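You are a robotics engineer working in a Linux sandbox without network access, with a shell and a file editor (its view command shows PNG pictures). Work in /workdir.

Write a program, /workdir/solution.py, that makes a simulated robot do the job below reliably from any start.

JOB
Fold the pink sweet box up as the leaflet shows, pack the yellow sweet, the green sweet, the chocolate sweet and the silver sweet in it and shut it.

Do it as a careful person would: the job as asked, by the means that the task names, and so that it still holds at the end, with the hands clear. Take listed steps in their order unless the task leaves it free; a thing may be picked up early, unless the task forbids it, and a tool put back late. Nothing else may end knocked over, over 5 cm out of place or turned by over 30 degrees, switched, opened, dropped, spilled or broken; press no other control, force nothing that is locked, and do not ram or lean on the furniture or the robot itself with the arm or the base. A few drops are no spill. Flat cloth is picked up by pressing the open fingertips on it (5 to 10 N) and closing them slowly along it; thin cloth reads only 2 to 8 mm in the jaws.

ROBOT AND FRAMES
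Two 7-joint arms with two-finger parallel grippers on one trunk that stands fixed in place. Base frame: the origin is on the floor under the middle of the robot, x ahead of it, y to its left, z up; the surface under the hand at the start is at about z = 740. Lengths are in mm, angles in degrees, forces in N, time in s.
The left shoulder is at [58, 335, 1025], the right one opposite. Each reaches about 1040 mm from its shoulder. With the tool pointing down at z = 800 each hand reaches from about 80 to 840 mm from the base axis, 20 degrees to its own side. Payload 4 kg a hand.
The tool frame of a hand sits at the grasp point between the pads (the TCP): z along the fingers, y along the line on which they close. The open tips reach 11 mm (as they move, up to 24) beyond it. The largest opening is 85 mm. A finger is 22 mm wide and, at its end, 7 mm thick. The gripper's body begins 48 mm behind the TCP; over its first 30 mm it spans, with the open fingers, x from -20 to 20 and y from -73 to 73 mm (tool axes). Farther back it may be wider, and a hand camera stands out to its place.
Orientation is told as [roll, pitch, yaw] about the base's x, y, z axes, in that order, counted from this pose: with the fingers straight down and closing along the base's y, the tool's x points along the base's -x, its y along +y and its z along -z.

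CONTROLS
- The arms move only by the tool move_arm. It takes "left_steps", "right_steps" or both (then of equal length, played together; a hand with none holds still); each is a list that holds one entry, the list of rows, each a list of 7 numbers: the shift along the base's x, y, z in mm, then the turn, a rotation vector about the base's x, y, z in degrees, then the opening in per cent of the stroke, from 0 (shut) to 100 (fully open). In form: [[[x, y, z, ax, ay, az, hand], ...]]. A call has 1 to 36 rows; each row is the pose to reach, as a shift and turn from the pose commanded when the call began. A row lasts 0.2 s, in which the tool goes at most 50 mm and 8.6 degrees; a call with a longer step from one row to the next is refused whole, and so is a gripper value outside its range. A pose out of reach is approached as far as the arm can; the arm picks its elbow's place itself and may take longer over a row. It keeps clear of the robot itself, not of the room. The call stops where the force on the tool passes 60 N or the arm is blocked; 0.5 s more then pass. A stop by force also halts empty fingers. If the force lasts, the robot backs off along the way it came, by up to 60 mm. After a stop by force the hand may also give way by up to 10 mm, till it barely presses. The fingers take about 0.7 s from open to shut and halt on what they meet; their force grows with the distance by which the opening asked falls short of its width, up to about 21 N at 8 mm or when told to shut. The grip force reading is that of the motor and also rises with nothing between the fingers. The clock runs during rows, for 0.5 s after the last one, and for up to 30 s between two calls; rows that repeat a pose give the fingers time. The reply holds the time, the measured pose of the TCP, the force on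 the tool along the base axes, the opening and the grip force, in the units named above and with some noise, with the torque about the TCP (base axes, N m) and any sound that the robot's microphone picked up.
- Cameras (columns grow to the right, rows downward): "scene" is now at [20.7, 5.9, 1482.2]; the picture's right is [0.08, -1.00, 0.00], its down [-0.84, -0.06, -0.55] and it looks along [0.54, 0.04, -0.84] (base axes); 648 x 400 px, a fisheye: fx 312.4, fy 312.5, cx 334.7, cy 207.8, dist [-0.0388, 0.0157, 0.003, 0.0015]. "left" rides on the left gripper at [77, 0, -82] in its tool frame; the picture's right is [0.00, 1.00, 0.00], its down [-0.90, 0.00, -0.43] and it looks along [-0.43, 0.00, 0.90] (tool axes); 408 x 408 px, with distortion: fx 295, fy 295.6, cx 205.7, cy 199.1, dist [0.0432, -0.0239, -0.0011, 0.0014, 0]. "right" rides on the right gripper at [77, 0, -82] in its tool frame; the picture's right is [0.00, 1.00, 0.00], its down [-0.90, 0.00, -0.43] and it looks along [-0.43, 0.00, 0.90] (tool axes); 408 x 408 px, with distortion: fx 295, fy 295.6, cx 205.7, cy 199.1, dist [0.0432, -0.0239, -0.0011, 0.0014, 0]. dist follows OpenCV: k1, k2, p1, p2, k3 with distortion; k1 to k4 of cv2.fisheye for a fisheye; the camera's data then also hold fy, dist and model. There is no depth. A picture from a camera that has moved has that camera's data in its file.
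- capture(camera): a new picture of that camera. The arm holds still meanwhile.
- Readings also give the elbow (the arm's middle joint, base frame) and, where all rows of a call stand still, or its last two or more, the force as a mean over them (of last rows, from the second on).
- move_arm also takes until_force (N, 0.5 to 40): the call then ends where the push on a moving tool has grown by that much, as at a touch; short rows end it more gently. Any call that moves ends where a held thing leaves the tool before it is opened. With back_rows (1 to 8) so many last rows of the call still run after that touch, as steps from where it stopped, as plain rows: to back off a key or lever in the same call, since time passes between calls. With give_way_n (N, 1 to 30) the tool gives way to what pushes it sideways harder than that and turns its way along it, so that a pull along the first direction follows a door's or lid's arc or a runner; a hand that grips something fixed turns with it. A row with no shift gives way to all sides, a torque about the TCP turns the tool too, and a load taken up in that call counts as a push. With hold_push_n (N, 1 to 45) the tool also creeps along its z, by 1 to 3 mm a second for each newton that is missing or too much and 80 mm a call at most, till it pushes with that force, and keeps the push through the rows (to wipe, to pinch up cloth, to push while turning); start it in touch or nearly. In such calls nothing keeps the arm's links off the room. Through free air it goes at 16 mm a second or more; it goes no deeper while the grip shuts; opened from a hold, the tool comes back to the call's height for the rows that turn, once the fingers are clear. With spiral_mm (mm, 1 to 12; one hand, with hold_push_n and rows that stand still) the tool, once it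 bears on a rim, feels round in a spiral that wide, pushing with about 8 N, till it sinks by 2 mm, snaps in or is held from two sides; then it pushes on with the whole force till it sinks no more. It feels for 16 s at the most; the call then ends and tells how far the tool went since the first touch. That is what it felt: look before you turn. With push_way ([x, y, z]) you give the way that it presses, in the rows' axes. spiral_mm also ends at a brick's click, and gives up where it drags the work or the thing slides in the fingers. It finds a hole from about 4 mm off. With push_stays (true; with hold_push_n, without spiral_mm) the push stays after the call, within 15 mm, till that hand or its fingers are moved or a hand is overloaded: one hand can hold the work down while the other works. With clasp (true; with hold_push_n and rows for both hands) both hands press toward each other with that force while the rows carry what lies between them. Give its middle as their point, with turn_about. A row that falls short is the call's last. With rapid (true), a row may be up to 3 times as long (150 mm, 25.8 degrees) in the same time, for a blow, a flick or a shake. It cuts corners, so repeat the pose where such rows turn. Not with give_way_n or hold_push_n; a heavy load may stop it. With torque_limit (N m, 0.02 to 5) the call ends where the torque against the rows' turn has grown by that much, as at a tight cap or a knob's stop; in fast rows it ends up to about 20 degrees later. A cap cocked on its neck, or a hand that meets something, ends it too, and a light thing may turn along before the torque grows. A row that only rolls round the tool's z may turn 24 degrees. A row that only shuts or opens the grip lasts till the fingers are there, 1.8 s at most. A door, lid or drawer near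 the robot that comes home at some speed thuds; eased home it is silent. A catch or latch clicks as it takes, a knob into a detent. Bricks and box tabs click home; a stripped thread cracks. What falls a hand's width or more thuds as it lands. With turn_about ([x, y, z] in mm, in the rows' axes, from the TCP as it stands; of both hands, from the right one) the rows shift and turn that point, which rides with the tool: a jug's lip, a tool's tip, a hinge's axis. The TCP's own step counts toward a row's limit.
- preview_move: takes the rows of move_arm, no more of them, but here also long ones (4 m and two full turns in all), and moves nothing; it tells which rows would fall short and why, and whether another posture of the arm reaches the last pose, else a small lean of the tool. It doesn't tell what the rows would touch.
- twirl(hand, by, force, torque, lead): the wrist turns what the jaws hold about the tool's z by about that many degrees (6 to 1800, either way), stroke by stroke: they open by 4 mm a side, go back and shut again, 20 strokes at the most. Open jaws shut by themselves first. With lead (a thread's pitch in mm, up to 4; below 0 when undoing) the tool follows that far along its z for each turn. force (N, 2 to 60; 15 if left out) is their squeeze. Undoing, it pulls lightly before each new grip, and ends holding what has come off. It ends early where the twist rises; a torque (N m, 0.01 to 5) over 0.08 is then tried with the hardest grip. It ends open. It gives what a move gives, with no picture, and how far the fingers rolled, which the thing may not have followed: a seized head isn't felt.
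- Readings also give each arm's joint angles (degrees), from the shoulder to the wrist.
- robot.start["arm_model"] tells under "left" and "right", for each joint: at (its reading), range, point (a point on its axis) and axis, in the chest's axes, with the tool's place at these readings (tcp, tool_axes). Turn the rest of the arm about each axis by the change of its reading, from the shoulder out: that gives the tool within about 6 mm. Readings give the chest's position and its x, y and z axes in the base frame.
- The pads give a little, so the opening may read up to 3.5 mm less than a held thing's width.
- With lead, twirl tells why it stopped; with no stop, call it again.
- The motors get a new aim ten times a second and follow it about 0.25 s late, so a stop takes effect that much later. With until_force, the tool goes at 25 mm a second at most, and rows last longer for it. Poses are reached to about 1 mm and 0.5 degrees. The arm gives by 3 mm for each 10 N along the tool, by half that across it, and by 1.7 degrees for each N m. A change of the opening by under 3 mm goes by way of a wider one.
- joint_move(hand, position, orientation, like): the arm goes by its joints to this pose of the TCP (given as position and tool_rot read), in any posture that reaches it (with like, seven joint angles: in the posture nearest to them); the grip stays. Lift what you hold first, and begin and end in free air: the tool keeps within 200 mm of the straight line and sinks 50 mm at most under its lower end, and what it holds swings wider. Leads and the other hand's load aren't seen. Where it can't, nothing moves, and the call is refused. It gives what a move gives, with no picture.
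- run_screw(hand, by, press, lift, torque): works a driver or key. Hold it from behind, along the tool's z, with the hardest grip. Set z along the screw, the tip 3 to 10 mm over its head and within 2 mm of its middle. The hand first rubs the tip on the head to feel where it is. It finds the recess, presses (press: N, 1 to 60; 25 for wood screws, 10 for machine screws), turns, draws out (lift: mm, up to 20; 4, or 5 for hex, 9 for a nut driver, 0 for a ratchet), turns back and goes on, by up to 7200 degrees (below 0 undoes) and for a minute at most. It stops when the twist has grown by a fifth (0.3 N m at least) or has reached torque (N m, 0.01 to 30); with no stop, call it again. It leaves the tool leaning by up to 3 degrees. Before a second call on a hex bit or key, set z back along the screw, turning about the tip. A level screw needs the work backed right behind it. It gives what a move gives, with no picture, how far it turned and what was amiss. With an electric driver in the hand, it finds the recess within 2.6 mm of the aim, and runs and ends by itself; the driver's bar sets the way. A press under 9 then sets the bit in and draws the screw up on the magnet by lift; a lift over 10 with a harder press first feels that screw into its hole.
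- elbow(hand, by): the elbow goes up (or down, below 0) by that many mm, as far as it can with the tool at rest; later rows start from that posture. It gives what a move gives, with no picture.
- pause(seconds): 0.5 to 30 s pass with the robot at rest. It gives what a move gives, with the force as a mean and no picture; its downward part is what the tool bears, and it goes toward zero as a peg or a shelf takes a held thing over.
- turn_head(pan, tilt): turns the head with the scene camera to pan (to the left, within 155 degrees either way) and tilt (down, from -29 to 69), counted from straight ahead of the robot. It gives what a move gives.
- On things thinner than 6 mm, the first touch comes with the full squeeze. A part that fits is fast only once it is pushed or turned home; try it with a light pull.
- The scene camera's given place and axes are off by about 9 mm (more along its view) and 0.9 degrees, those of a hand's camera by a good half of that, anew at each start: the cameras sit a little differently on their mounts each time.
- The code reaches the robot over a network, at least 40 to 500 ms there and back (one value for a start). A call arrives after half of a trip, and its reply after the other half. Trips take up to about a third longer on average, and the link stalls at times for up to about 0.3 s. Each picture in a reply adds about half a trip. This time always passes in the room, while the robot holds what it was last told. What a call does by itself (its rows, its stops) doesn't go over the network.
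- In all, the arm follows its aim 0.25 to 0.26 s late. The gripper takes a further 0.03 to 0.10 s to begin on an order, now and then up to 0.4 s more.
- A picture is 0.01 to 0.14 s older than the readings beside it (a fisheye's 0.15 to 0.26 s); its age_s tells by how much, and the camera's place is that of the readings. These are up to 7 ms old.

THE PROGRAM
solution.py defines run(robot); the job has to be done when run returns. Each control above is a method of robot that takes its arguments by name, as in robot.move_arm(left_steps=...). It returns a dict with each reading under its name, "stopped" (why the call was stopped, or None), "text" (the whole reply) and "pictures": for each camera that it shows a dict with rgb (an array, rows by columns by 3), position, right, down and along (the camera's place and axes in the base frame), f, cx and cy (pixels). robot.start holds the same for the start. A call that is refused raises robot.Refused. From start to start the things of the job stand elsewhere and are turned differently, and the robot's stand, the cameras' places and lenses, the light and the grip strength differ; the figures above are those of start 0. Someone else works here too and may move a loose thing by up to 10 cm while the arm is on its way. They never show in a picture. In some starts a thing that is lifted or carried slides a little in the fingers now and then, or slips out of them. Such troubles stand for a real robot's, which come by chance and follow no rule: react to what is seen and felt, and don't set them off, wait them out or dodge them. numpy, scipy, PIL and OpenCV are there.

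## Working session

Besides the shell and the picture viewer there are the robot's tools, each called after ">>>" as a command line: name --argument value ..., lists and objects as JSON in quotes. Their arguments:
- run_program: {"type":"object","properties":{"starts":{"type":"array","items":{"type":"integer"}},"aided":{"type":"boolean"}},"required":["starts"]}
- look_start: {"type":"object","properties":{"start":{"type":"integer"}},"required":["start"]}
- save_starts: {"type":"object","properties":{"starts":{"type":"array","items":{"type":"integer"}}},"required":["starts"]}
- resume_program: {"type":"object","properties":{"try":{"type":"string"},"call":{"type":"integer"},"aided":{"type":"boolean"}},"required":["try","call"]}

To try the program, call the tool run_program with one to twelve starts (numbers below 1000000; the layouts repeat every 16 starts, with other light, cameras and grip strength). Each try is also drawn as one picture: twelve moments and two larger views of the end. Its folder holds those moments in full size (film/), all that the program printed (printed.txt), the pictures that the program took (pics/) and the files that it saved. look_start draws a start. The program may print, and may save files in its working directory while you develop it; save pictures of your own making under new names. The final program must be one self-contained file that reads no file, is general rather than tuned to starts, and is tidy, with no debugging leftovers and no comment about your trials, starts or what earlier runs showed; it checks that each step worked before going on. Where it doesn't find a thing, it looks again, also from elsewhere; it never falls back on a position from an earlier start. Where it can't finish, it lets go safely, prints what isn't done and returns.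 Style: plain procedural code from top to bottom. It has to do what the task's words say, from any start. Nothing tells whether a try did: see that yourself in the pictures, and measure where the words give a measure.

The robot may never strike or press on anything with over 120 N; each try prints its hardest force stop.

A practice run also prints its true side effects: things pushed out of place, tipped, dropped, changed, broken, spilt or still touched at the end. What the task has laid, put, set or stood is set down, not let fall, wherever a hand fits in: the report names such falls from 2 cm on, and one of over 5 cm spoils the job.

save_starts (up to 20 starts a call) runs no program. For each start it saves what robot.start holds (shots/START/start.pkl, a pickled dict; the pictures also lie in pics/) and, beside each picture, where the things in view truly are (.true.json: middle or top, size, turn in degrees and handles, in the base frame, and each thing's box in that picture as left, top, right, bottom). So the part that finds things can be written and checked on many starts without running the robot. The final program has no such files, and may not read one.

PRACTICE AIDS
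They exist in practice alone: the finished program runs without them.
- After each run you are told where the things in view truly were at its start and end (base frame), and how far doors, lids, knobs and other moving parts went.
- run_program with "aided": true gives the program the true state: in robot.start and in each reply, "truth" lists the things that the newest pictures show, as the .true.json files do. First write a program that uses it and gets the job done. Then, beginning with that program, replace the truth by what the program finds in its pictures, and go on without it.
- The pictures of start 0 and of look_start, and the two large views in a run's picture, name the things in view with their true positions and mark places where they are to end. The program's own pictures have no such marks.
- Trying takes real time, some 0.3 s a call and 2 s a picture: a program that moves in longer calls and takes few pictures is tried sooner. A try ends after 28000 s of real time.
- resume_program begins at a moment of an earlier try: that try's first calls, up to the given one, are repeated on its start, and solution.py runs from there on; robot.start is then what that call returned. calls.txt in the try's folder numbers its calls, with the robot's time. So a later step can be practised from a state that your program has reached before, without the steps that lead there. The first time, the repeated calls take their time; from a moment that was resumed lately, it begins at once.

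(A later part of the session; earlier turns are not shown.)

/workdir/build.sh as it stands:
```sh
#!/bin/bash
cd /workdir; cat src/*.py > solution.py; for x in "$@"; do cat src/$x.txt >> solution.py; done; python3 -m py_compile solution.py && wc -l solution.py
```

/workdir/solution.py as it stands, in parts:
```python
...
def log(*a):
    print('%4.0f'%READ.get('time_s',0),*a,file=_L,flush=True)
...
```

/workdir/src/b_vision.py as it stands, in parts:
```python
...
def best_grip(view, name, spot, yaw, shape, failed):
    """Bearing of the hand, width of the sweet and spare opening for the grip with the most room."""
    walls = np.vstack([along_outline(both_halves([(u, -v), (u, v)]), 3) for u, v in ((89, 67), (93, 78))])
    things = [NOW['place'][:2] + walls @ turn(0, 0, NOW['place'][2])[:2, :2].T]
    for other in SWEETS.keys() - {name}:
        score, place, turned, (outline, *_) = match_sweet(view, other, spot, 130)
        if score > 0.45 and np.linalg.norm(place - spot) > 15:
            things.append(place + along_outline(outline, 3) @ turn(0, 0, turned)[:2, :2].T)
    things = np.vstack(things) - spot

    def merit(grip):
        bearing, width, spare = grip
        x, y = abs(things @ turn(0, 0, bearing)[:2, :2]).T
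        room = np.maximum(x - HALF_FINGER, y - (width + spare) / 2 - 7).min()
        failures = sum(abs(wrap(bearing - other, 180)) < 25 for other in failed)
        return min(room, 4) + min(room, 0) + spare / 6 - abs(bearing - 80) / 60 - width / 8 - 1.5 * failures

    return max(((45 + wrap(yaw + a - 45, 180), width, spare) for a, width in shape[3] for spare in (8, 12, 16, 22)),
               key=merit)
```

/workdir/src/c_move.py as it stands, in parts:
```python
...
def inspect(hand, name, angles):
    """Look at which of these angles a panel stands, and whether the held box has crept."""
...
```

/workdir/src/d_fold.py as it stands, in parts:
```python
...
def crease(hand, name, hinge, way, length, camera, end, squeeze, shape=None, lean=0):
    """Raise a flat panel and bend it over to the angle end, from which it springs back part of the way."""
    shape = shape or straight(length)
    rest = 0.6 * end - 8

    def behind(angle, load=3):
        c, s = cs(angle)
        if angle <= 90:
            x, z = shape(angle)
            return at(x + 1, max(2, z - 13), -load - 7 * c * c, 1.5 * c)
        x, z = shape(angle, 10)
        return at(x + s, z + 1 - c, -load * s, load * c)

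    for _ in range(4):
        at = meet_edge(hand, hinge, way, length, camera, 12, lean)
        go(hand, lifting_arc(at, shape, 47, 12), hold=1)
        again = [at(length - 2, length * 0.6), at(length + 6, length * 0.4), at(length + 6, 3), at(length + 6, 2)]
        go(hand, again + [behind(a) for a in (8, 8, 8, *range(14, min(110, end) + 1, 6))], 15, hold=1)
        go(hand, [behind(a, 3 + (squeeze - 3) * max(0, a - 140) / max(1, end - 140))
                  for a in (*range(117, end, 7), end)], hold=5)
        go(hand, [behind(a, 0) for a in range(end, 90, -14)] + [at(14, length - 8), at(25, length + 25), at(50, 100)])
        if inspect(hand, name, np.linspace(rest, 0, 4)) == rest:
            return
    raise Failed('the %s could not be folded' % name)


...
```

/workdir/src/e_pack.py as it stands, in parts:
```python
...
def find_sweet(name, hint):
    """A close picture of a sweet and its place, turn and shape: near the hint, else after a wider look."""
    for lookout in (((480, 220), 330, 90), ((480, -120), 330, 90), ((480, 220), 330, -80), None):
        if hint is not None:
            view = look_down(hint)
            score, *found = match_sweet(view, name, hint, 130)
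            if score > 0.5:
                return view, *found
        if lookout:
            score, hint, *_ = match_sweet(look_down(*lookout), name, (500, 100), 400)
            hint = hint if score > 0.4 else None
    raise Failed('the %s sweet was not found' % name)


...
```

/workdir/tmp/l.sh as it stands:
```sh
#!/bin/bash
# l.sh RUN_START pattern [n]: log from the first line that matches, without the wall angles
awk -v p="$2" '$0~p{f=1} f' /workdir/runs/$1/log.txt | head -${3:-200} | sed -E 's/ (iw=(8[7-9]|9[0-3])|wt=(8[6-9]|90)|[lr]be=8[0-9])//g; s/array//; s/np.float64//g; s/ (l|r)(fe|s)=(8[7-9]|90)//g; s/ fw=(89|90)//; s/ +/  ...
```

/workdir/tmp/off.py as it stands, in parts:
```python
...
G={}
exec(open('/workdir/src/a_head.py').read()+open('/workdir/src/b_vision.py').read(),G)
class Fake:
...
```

```bash
cd /workdir; for s in 0 4 5 6; do echo "--- $s"; tmp/l.sh 069_start$s "survey" 400 200 | grep -E '!|inspect|picked|packed|lid \(|FAILED|==|END' | cut -c1-190; done | head -170
```

```text
--- 0
 65 == slide_blank call 28 j7 {'left': 165.1, 'right': 161.1, 'el': 374.9} 
 97 inspect far side 89 [0.011, 0.057, 0.218, 0.295] err [1.2 1.6 0.3] lbe=-38 lfe=-38 ls=85
 140 inspect near side 89 [0.037, 0.224, 0.301, 0.287] err [-1.2 0.4 0. ] lfe=-38 ls=85 rbe=-38 rfe=-38 rs=85
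 144 == fold_sides call 70 j7 {'left': 144.9, 'right': 95.5, 'el': 315.6} lfe=-38 ls=85 rbe=-38 rfe=-38 rs=85
 154 inspect near front ear 81 [0.015, 0.054] err [-0.2 0.1 -0.3] lbe=-38 ls=85 rbe=-38 rfe=77 rs=83
 165 inspect far front ear 81 [0.013, 0.05] err [0.9 0.5 -0.3] lfe=77 ls=82 rbe=-38 rfe=77 rs=83
 186 inspect top 79 [0.08, 0.124, 0.372, 0.464] err [1. 0.5 -0.5] iw=4 lfe=77 ls=82 rbe=-38 rfe=77 rs=83 wt=70
 198 inspect front 22 [0.031, 0.227] err [0.3 0.5 -0.3] fw=23 iw=4 lfe=77 ls=82 rbe=-38 rfe=77 rs=82 wt=70
 216 inspect front 50 [0.21, 0.18, 0.089, 0.113] err [-0.8 0.1 -0.1] fw=44 iw=37 ls=85 rbe=-38 rfe=82 rs=85 wt=69
 240 ! call 118 move_arm ['heard: click, click']
 245 inspect front 90 [0.021, 0.05, 0.105, 0.263] err [-0.5 0.1 0.5] iw=98 rbe=-38 wt=81
 255 == fold_front call 127 j7 {'left': 159.2, 'right': 66.5, 'el': 351.0} iw=94 rbe=-38 wt=85
 275 inspect near back ear 81 [0.005, 0.038] err [1. 2.4 0.2] iw=94 lbe=-38 wt=85
 286 inspect far back ear 81 [0.006, 0.037] err [1.7 2.3 0.3] iw=94 wt=85
 291 == fold_back_ears call 150 j7 {'left': 141.2, 'right': 110.5, 'el': 238.8} iw=94 wt=85
 324 inspect far wing 93 [0.009, 0.013, 0.124, 0.195] err [1. 1.8 -0.3] llw=94 wt=85
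 347 inspect near wing 93 [0.024, 0.221, 0.287, 0.286] err [-0.2 2.2 -0.3] llw=94 rlw=92 wt=85
 369 inspect flap 51 [0.027, 0.155, 0.255, 0.307] err [0.6 2.7 0.4] llw=94 lf=52 rlw=92 wt=85
 374 == crease_lid call 190 j7 {'left': 144.3, 'right': 77.4, 'el': 145.3} llw=94 lf=52 rlw=92 wt=85
 405 inspect back 24 [0.526, 0.466, 0.384, 0.293, 0.198, 0.091, 0.034, 0.109] err [1.5 2.6 0.3] bw=25 iw=94 llw=94 lf=52 wt=85
 405 == raise_back_wall call 211 j7 {'left': 132.7, 'right': 139.1, 'el': 247.9} bw=25 iw=94 llw=94 lf=52 wt=85
 428 picked yellow True (75.0, 42, 22) w 41.3 f 12.1 l tip [1.9 340. 75.6] F [0.2 -0.6 0.1] (([496., 191., 819.]), 151.0, 0)
 440 packed yellow [32.7 -30.4 12. ] (165.0, 0)
 465 picked green True (-27.0, 34, 22) w 33.7 f 15.7 l tip [-60.6 375.7 68.2] F [0.8 -0.6 -0.5] (([431., 228., 817.]), 153.0, 0)
 478 packed green [-32.9 -31. 12. ] (-91.0, 0)
 500 picked chocolate True (60.0, 40, 22) w 40.1 f 16.0 l tip [-31.6 273.3 69.7] F [-0.8 0.1 0.2] (([460., 122., 818.]), 150.0, 0)
 511 packed chocolate [-33.3 24.8 12. ] (179.0, 0)
 528 picked silver False (115.0, 31, 22) w 53.3 f 0.0 l tip [-102.3 311.7 30.1] F [-0.7 -0.5 1.6] (([458., 150., 752.]), 150.0, 0)
 550 picked silver True (3.0, 31, 22) w 31.7 f 18.7 l tip [-39.3 301.3 69.2] F [-0.5 0.9 -0.6] (([458., 150., 816.]), 150.0, 0)
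 563 packed silver [32.6 26.1 11. ] (-125.0, 0)
 565 == pack_sweets call 320 j7 {'left': 133.1, 'right': 54.9, 'el': 261.4} bw=25 iw=94 llw=94 l=-2 wt=85
 569 lid (24, -4, (0.0696842324660437)) iw=94 llw=94 l=-2 lf=52 rlw=89 wt=85 [0.6 2.4 0.3]
 613 ! call 346 move_arm ['stopped in row 6 (left hand): the held thing left the tool; the commanded pose is now the measured one']
 621 ! call 350 move_arm ['stopped in row 3 (left hand): the held thing left the tool; the commanded pose is now the measured one']
 630 lid (88, 90, (0.05953139739438595)) bw=88 llw=93 l=93 lf=86 rlw=89 [0.7 0.9 0.3]
 630 == shut_lid call 356 j7 {'left': 119.7, 'right': 84.3, 'el': 305.3} bw=88 llw=93 l=93 lf=86 rlw=89
 630 END bw=88 llw=93 l=93 lf=86 rlw=89 [0.7 0.9 0.3]
--- 4
 64 == slide_blank call 28 j7 {'left': 165.1, 'right': 157.6, 'el': 399.4} 
 97 inspect far side 89 [0.007, 0.049, 0.187, 0.269] err [0.8 1.4 -0.1] lbe=-38 lfe=-38 ls=85
 138 inspect near side 89 [0.03, 0.281, 0.366, 0.356] err [-1.1 -0.2 0.1] lfe=-38 ls=85 rbe=-39 rfe=-39 rs=86
 142 == fold_sides call 70 j7 {'left': 138.6, 'right': 91.2, 'el': 264.5} lfe=-38 ls=85 rbe=-39 rfe=-39 rs=86
 152 inspect near front ear 81 [0.015, 0.052] err [-0.5 0.1 -0.1] lbe=-38 ls=85 rbe=-39 rfe=78 rs=83
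 163 inspect far front ear 81 [0.008, 0.044] err [0.3 0.4 -0.1] lbe=-38 lfe=76 ls=82 rbe=-39 rfe=78 rs=83
 185 inspect top 79 [0.039, 0.121, 0.397, 0.482] err [-0.5 0.4 -0.2] iw=4 lbe=-38 lfe=76 ls=82 rbe=-39 rfe=78 rs=83 wt=72
 199 inspect front 22 [0.04, 0.251] err [-0.2 -0.6 -0.3] fw=23 iw=4 lbe=-38 ls=82 rbe=-38 rfe=78 rs=82 wt=72
 220 ! call 111 move_arm ['heard: click, click']
 224 inspect front 90 [0.062, 0.088, 0.181, 0.342] err [-4.3 1. 0.7] iw=97 lbe=-38 rbe=-38 wt=82
 234 == fold_front call 120 j7 {'left': 151.5, 'right': 53.5, 'el': 283.2} lbe=-38 rbe=-38
 252 inspect near back ear 81 [0.004, 0.036] err [-0.9 1.1 -0.3] lbe=-38
 264 inspect far back ear 81 [0.006, 0.037] err [-0.4 1.1 0.2] lbe=79
 272 == fold_back_ears call 143 j7 {'left': 130.7, 'right': 106.8, 'el': 182.5}
 306 inspect far wing 93 [0.02, 0.026, 0.126, 0.207] err [-1. 0.6 -0.1] lbe=79 llw=94
 330 inspect near wing 93 [0.02, 0.164, 0.222, 0.22] err [-1. 1.4 0.5] lbe=79 llw=94 rlw=93
 353 inspect flap 51 [0.031, 0.175, 0.27, 0.318] err [-0.9 0.6 -0.3] lbe=79 llw=94 lf=52 rlw=93
 359 == crease_lid call 184 j7 {'left': 137.0, 'right': 67.0, 'el': 104.9} lbe=79 llw=94 lf=52 rlw=93
 390 inspect back 28 [0.504, 0.446, 0.377, 0.308, 0.235, 0.169, 0.096, 0.029] err [-0.3 1.5 0.2] bw=26 iw=96 llw=94 lf=52 wt=83
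 390 == raise_back_wall call 205 j7 {'left': 121.6, 'right': 143.7, 'el': 192.8} bw=26 iw=96 llw=94 lf=52 wt=83
 412 picked yellow True (75.0, 42, 22) w 41.6 f 21.9 l tip [27.8 410.9 68.2] F [-0.2 0. -0.6] (([448., 247., 815.]), 159.0, 0)
 425 packed yellow [34.3 -30.7 12. ] (174.0, 0)
 451 picked green True (-18.0, 34, 22) w 33.7 f 31.9 l tip [-47.4 438.6 69.6] F [0.5 0.2 -0.5] (([373., 274., 818.]), 162.0, 0)
 464 packed green [-33.8 -28. 12. ] (-91.0, 0)
 485 picked chocolate True (72.0, 40, 22) w 40.6 f 36.0 l tip [-12.3 345.3 67.1] F [-1. 0.3 0.8] (([415., 180., 815.]), 161.0, 0)
 498 packed chocolate [-33.2 26.7 12. ] (179.0, 0)
 522 picked silver True (127.0, 31, 22) w 31.6 f 36.5 l tip [-74.3 370.9 70. ] F [0.1 -0.8 0.4] (([347., 204., 818.]), 160.0, 0)
 534 packed silver [33. 25.6 11. ] (124.0, 0)
 537 == pack_sweets call 304 j7 {'left': 140.9, 'right': 47.7, 'el': 301.5} bw=26 iw=96 llw=94 l=4 wt=83
 540 lid (24, 4, (0.04711433627053209)) iw=96 llw=94 l=4 lf=52 rlw=90 wt=83 [0.6 1.9 0.1]
 595 ! call 335 move_arm ['stopped in row 4 (left hand): the held thing left the tool; the commanded pose is now the measured one']
 602 lid (88, 94, (0.0538937663481211)) bw=88 llw=93 l=94 lf=84 [1.4 0.6 0.1]
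 602 == shut_lid call 341 j7 {'left': 128.4, 'right': 79.7, 'el': 317.8} bw=88 llw=93 l=94 lf=84
 602 END bw=88 llw=93 l=94 lf=84 [1.4 0.6 0.1]
--- 5
 60 == slide_blank call 28 j7 {'left': 171.1, 'right': 163.9, 'el': 345.5} 
 95 inspect far side 89 [0.01, 0.063, 0.232, 0.311] err [1.6 0.5 0.5] lbe=-39 lfe=-39 ls=86
 138 inspect near side 89 [0.023, 0.244, 0.321, 0.31] err [-0.9 -0.1 0.1] lfe=-39 ls=86 rbe=-39 rfe=-39 rs=86
 143 == fold_sides call 69 j7 {'left': 145.6, 'right': 90.6, 'el': 280.5} lfe=-39 ls=86 rbe=-39 rfe=-39 rs=86
 154 inspect near front ear 81 [0.022, 0.057] err [-0.1 0.5 -0.1] lbe=-39 ls=86 rbe=-39 rfe=77 rs=83
 166 inspect far front ear 81 [0.013, 0.048] err [0.7 0.3 -0.1] lbe=-39 lfe=78 ls=83 rbe=-39 rfe=77 rs=83
 190 inspect top 79 [0.04, 0.099, 0.378, 0.469] err [0.3 1.2 -0.3] iw=5 lbe=-39 lfe=78 ls=83 rbe=-39 rfe=77 rs=83 wt=70
 205 inspect front 22 [0.038, 0.25] err [0.3 0.4 -0.3] fw=25 iw=5 lbe=-39 lfe=78 ls=83 rbe=-39 rfe=77 rs=83 wt=70
 224 ! call 108 move_arm ['heard: click, click']
 229 inspect front 90 [0.051, 0.079, 0.169, 0.325] err [-2.9 0.7 0.5] iw=96 lbe=-39 rbe=-39 wt=83
 240 == fold_front call 117 j7 {'left': 157.7, 'right': 53.4, 'el': 289.8} lbe=-39 rbe=-39
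 260 inspect near back ear 81 [0.009, 0.04] err [-0.6 1.1 -0.1] lbe=-39
 272 inspect far back ear 81 [0.005, 0.036] err [-0.1 1.3 0.1]
 281 == fold_back_ears call 140 j7 {'left': 136.2, 'right': 107.4, 'el': 191.6}
 318 inspect far wing 93 [0.022, 0.027, 0.125, 0.189] err [0.7 0.7 0.6] llw=94
 342 inspect near wing 93 [0.016, 0.156, 0.215, 0.213] err [-0.4 0.9 0.3] llw=94 rlw=93
 364 inspect flap 51 [0.037, 0.165, 0.255, 0.3] err [-0. 0.9 -0.5] llw=94 lf=53 rlw=93
 370 == crease_lid call 180 j7 {'left': 140.5, 'right': 68.0, 'el': 112.2} llw=94 lf=53 rlw=93
 404 inspect back 28 [0.524, 0.468, 0.396, 0.318, 0.236, 0.153, 0.075, 0.05] err [0.4 0.3 0.6] bw=27 iw=94 llw=94 lf=53
 404 == raise_back_wall call 201 j7 {'left': 126.1, 'right': 145.8, 'el': 201.9} bw=27 iw=94 llw=94 lf=53
 430 picked yellow True (75.0, 42, 22) w 40.0 f 27.2 l tip [-23.7 326.9 74.5] F [0.4 -0.8 0.2] (([399., 158., 817.]), 84.0, 1)
 444 packed yellow [32.4 -30.7 12. ] (98.0, 0)
 466 picked green True (81.0, 34, 22) w 33.9 f 39.5 l tip [-14.8 403.3 69.6] F [0.2 0.4 -0.1] (([407., 234., 817.]), 82.0, 0)
 480 packed green [-33.2 -30.5 12. ] (90.0, 0)
 503 picked chocolate True (81.0, 40, 22) w 40.0 f 39.3 l tip [-94.7 337. 69.5] F [1.1 0. -0.2] (([327., 169., 816.]), 81.0, 1)
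 516 packed chocolate [-31.9 26.5 12. ] (89.0, 0)
 543 picked silver True (49.0, 31, 22) w 31.8 f 40.3 l tip [-85.2 410. 69.7] F [-0.5 -0.4 0.6] (([341., 241., 817.]), 81.0, 0)
 556 packed silver [32.6 26.3 11. ] (122.0, 0)
 559 == pack_sweets call 301 j7 {'left': 136.8, 'right': 47.5, 'el': 305.9} bw=27 iw=94 llw=94
 563 lid (24, 4, (0.048090071211663796)) iw=94 llw=94 lf=53 rlw=90 [0.6 0.8 0.5]
 620 ! call 330 move_arm ['stopped in row 3 (left hand): the held thing left the tool; the commanded pose is now the measured one']
 628 lid (88, 94, (0.06592483728742389)) bw=88 llw=93 l=95 lf=83 wt=92 [1.2 1.6 0.8]
 628 == shut_lid call 336 j7 {'left': 127.8, 'right': 80.4, 'el': 315.7} bw=88 llw=93 l=95 lf=83 wt=92
 628 END bw=88 llw=93 l=95 lf=83 wt=92 [1.2 1.6 0.8]
--- 6
 56 == slide_blank call 28 j7 {'left': 169.1, 'right': 164.2, 'el': 346.1} 
 87 inspect far side 89 [0.005, 0.054, 0.204, 0.285] err [1.6 0.3 -0.4] lbe=-39 lfe=-39 ls=85
 128 inspect near side 89 [0.053, 0.265, 0.348, 0.331] err [-0.4 -0.9 0.3] lfe=-39 ls=85 rbe=-38 rfe=-38 rs=85
 132 == fold_sides call 70 j7 {'left': 143.4, 'right': 94.7, 'el': 307.0} lfe=-39 ls=85 rbe=-38 rfe=-38 rs=85
 143 inspect near front ear 81 [0.015, 0.052] err [0.5 -0.1 0.2] lbe=-39 ls=85 rbe=-38 rfe=78 rs=82
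 154 inspect far front ear 81 [0.011, 0.048] err [1.4 0. 0.1] lbe=-39 lfe=80 ls=82 rbe=-38 rfe=78 rs=82
 176 inspect top 79 [0.053, 0.113, 0.379, 0.47] err [1.3 -0.2 -0. ] iw=4 lbe=-39 lfe=80 ls=83 rbe=-38 rfe=78 rs=82 wt=71
 189 inspect front 22 [0.038, 0.261] err [0.8 0.1 0.1] fw=23 iw=4 lbe=-39 lfe=80 ls=82 rbe=-38 rfe=78 rs=82 wt=71
 211 ! call 111 move_arm ['heard: click, click']
 215 inspect front 90 [0.029, 0.057, 0.127, 0.293] err [-0.6 -0.1 0.3] iw=98 lbe=-39 rbe=-38 wt=82
 224 == fold_front call 120 j7 {'left': 157.9, 'right': 58.5, 'el': 324.4} lbe=-39 rbe=-38
 242 inspect near back ear 81 [0.005, 0.037] err [-0.1 0.7 -0.3] lbe=-39
 253 inspect far back ear 81 [0.004, 0.036] err [0. 0.8 0.2]
 259 == fold_back_ears call 143 j7 {'left': 136.7, 'right': 111.8, 'el': 215.5}
 292 inspect far wing 93 [0.02, 0.025, 0.107, 0.183] err [0.8 1.2 0.5] llw=93
 314 inspect near wing 93 [0.009, 0.161, 0.218, 0.216] err [0.1 1.1 0.2] llw=93 rlw=91
 337 inspect flap 51 [0.03, 0.152, 0.243, 0.293] err [0.8 2.2 0.6] llw=93 lf=53 rlw=91
 344 == crease_lid call 183 j7 {'left': 139.5, 'right': 74.3, 'el': 131.2} llw=93 lf=53 rlw=91
 375 inspect back 24 [0.549, 0.495, 0.425, 0.349, 0.262, 0.166, 0.079, 0.087] err [1.1 1.3 0.7] bw=25 llw=93 lf=53
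 375 == raise_back_wall call 204 j7 {'left': 125.0, 'right': 141.5, 'el': 225.4} bw=25 llw=93 lf=53
 397 picked yellow True (75.0, 42, 22) w 41.4 f 13.1 l tip [-64.1 473.7 68.1] F [0.4 -0.2 -0.8] (([381., 328., 816.]), -45.0, 0)
 410 packed yellow [32.9 -29.4 12. ] (-29.0, 0)
 434 picked green True (45.0, 46, 22) w 46.2 f 13.5 l tip [-13.7 419.9 73.6] F [0.2 0.3 -0.6] (([435., 274., 818.]), -45.0, 0)
 445 packed green [-33.4 -28.9 12. ] (0.0, 0)
 490 picked chocolate True (45.0, 40, 22) w 40.3 f 15.9 l tip [-6.3 526.1 67.5] F [0. 0.5 -1. ] (([437., 378., 816.]), -45.0, 0)
 503 packed chocolate [-33.1 26.4 12. ] (0.0, 0)
 523 picked silver True (100.0, 31, 22) w 31.5 f 16.7 l tip [37.6 472. 69.3] F [0.8 0.2 0.2] (([487., 325., 812.]), -47.0, 1)
 535 packed silver [33.4 26. 11. ] (-57.0, 0)
 538 == pack_sweets call 310 j7 {'left': 134.9, 'right': 52.5, 'el': 337.0} bw=25 llw=93
 540 lid (18, 12, (0.053070809248554916)) llw=93 lf=53 rlw=90 [1.1 1.4 0.4]
 602 lid (88, 94, (0.06314962226841758)) bw=88 llw=92 l=95 lf=85 [2.1 1.1 0.3]
 602 == shut_lid call 346 j7 {'left': 124.4, 'right': 82.5, 'el': 323.4} bw=88 llw=92 l=95 lf=85
 602 END bw=88 llw=92 l=95 lf=85 [2.1 1.1 0.3]
```

View /workdir/runs/069_start0/film.png

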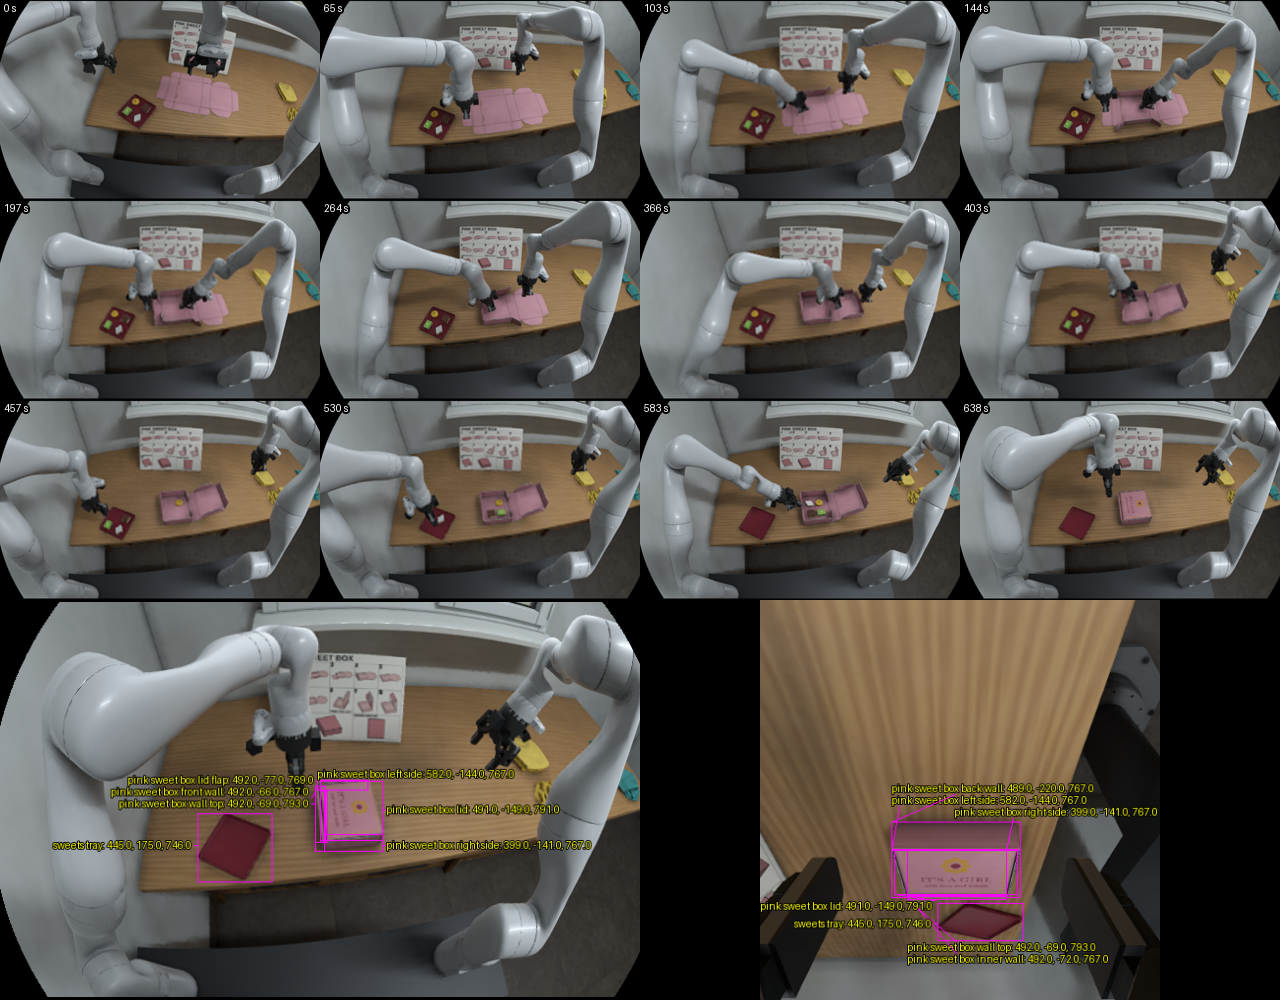

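```bash
cd /workdir; tmp/l.sh 069_start6 "packed green" 14 200; echo; grep -n "" runs/069_start5/calls.txt | sed -n 205,222p | cut -c1-260; ls runs/069_start5 | head
```

```text
 445 packed green [-33.4 -28.9 12. ] (0.0, 0)
 449 match 256 left chocolate 400 0.12 yaw 45 err [-74.5 -678. ]
 454 match 259 left chocolate 400 0.14 yaw 45 err [91.7 -447.2]
 467 match 262 left chocolate 400 0.84 yaw 45 err [2.5 -4.2]
 476 match 265 left chocolate 130 0.89 yaw 45 err [0.5 0.8]
 486 match 270 left chocolate 60 0.86 yaw 45 err [2.5 0.8]
 490 picked chocolate True (45.0, 40, 22) w 40.3 f 15.9 l tip [-6.3 526.1 67.5] F [0. 0.5 -1. ] (([437., 378., 816.]), -45.0, 0)
 494 locate 276 ('left',) moved 2.1 err [1.2 0.7 0.2] mis [0.05, 0.14]
 503 match 283 left chocolate 130 0.94 yaw 0 err [2.2 -0.3]
 503 packed chocolate [-33.1 26.4 12. ] (0.0, 0)
 507 match 286 left silver 400 0.89 yaw 171 err [-0.3 -0.4]
 510 match 289 left silver 130 0.94 yaw 168 err [-0.3 -0.4]
 518 match 294 left silver 60 0.78 yaw 168 err [-0.3 0.6]
 523 picked silver True (100.0, 31, 22) w 31.5 f 16.7 l tip [37.6 472. 69.3] F [0.8 0.2 0.2] (([487., 325., 812.]), -47.0, 1)

205:205 412.5 s move_arm
206:206 415.2 s joint_move
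207:207 415.4 s capture
208:208 417.9 s move_arm
209:209 419.5 s joint_move
210:210 420.7 s move_arm
211:211 423.2 s move_arm
212:212 423.5 s capture
213:213 425.8 s move_arm
214:214 426.7 s move_arm
215:215 428.9 s move_arm
216:216 430.2 s move_arm
217:217 433.7 s move_arm
218:218 433.9 s capture
219:219 434.3 s capture
220:220 436.0 s move_arm
221:221 437.7 s move_arm
222:222 439.3 s move_arm
calls.txt
film
film.png
log.txt
pics
printed.txt
solution.py
```

```bash
cd /workdir; python3 - <<'E'
import re
p='src/b_vision.py'; s=open(p).read()
s=s.replace("for spare in (8, 12, 16, 22))","for spare in (8, 11, 15))")
open(p,'w').write(s)
p='src/d_fold.py'; s=open(p).read()
s=s.replace("inspect(hand, name, np.linspace(rest, 0, 4)) == rest","inspect(hand, name, (rest, 0.55 * rest, 0.25 * rest, 0)) == rest")
open(p,'w').write(s)
p='src/e_pack.py'; s=open(p).read()
s=s.replace("(((480, 220), 330, 90), ((480, -120), 330, 90), ((480, 220), 330, -80), None)","(((480, 250), 330, 90), ((480, -120), 330, 90), ((480, 220), 330, -80), None)")
open(p,'w').write(s)
E
./build.sh debug; cat > tmp/s.sh <<'E'
#!/bin/bash
# s.sh RUN starts...: only the unusual lines of each log
r=$1; shift
for s in "$@"; do echo "--- $s"; python3 - /workdir/runs/${r}_start$s/log.txt <<'P'
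import sys,re
L=open(sys.argv[1]).read().split('\n'); seen={}; mx=0; el=0
for i,l in enumerate(L):
    l=re.sub(r' +',' ',l).replace('np.float64','').replace('array','')
    show=False
    m=re.search(r'inspect ([a-z ]+?) (-?\d+) ',l)
    if m:
        seen[m[1]]=seen.get(m[1],0)+1
        good={'far side':[89],'near side':[89],'top':[79],'front':[22,90],'far wing':[93],'near wing':[93],'flap':[51],'back':[20,24,28,32]}.get(m[1],[81])
        show=int(m[2]) not in good
    if '! call' in l and 'click' not in l and 'left the tool' not in l: show=True
    if 'picked' in l and ('False' in l or seen.get(l.split()[2])): show=True
    if 'picked' in l: seen[l.split()[2]]=1
    if 'press False' in l or 'FAILED' in l or ' lid (' in l or 'END' in l or 'survey' in l: show=True
    m=re.search(r'moved ([\d.]+)',l)
    if m and float(m[1])>8: show=True
    m=re.search(r"'el': ([\d.]+)",l)
    if m and 'slide' not in l: el=max(el,float(m[1]))
    if show: print(l[:170] if 'survey' not in l else l[:l.index('{')])
print('elbow',el)
P
done
E
chmod +x tmp/s.sh; tmp/s.sh 069 0 4 5 6
```

```text
1199 solution.py
--- 0
 46 survey [ 600.5 -113.5 -8.6] err [ 0.5 0.5 -0.6] home [ 490. -150. 0.] 
 216 inspect front 50 [0.21, 0.18, 0.089, 0.113] err [-0.8 0.1 -0.1] fw=44 iw=37 ls=85 rbe=-38 rfe=82 rs=85 wt=69
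 528 picked silver False (115.0, 31, 22) w 53.3 f 0.0 l tip [-102.3 311.7 30.1] F [-0.7 -0.5 1.6] (([458., 150., 752.]), 150.0, 0)
 550 picked silver True (3.0, 31, 22) w 31.7 f 18.7 l tip [-39.3 301.3 69.2] F [-0.5 0.9 -0.6] (([458., 150., 816.]), 150.0, 0)
 569 lid (24, -4, (0.0696842324660437)) fw=89 iw=94 lfe=90 llw=94 ls=89 l=-2 lf=52 rfe=90 rlw=89 wt=85 [0.6 2.4 0.3]
 630 lid (88, 90, (0.05953139739438595)) bw=88 fw=90 iw=90 llw=93 ls=89 l=93 lf=86 rlw=89 rs=89 wt=90 [0.7 0.9 0.3]
 630 END bw=88 fw=90 iw=90 llw=93 ls=89 l=93 lf=86 rlw=89 rs=89 wt=90 [0.7 0.9 0.3]
elbow 351.0
--- 4
 46 survey [ 433.7 -174.5 9.4] err [-0.3 0.5 0.4] home [ 420. -165. 0.] 
 540 lid (24, 4, (0.04711433627053209)) fw=90 iw=96 lfe=90 llw=94 l=4 lf=52 rfe=90 rlw=90 rs=89 wt=83 [0.6 1.9 0.1]
 602 lid (88, 94, (0.0538937663481211)) bw=88 fw=90 iw=91 llw=93 ls=90 l=94 lf=84 rs=90 wt=90 [1.4 0.6 0.1]
 602 END bw=88 fw=90 iw=91 llw=93 ls=90 l=94 lf=84 rs=90 wt=90 [1.4 0.6 0.1]
elbow 317.8
--- 5
 41 survey [ 443.1 -204.9 -22.5] err [ 1.1 0.1 -0.5] home [ 420. -170. 0.] 
 563 lid (24, 4, (0.048090071211663796)) fw=89 iw=94 lfe=90 llw=94 lf=53 rfe=90 rlw=90 rs=89 wt=86 [0.6 0.8 0.5]
 628 lid (88, 94, (0.06592483728742389)) bw=88 fw=90 iw=89 llw=93 ls=90 l=95 lf=83 rs=90 wt=92 [1.2 1.6 0.8]
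 628 END bw=88 fw=90 iw=89 llw=93 ls=90 l=95 lf=83 rs=90 wt=92 [1.2 1.6 0.8]
elbow 315.7
--- 6
 38 survey [ 507.2 -192.1 0.6] err [ 0.2 0.9 -0.4] home [ 450. -145. 0.] 
 540 lid (18, 12, (0.053070809248554916)) fw=89 iw=93 lfe=90 llw=93 lf=53 rfe=90 rlw=90 rs=89 wt=87 [1.1 1.4 0.4]
 602 lid (88, 94, (0.06314962226841758)) bw=88 fw=90 iw=91 llw=92 ls=90 l=95 lf=85 rs=90 wt=89 [2.1 1.1 0.3]
 602 END bw=88 fw=90 iw=91 llw=92 ls=90 l=95 lf=85 rs=90 wt=89 [2.1 1.1 0.3]
elbow 337.0
```

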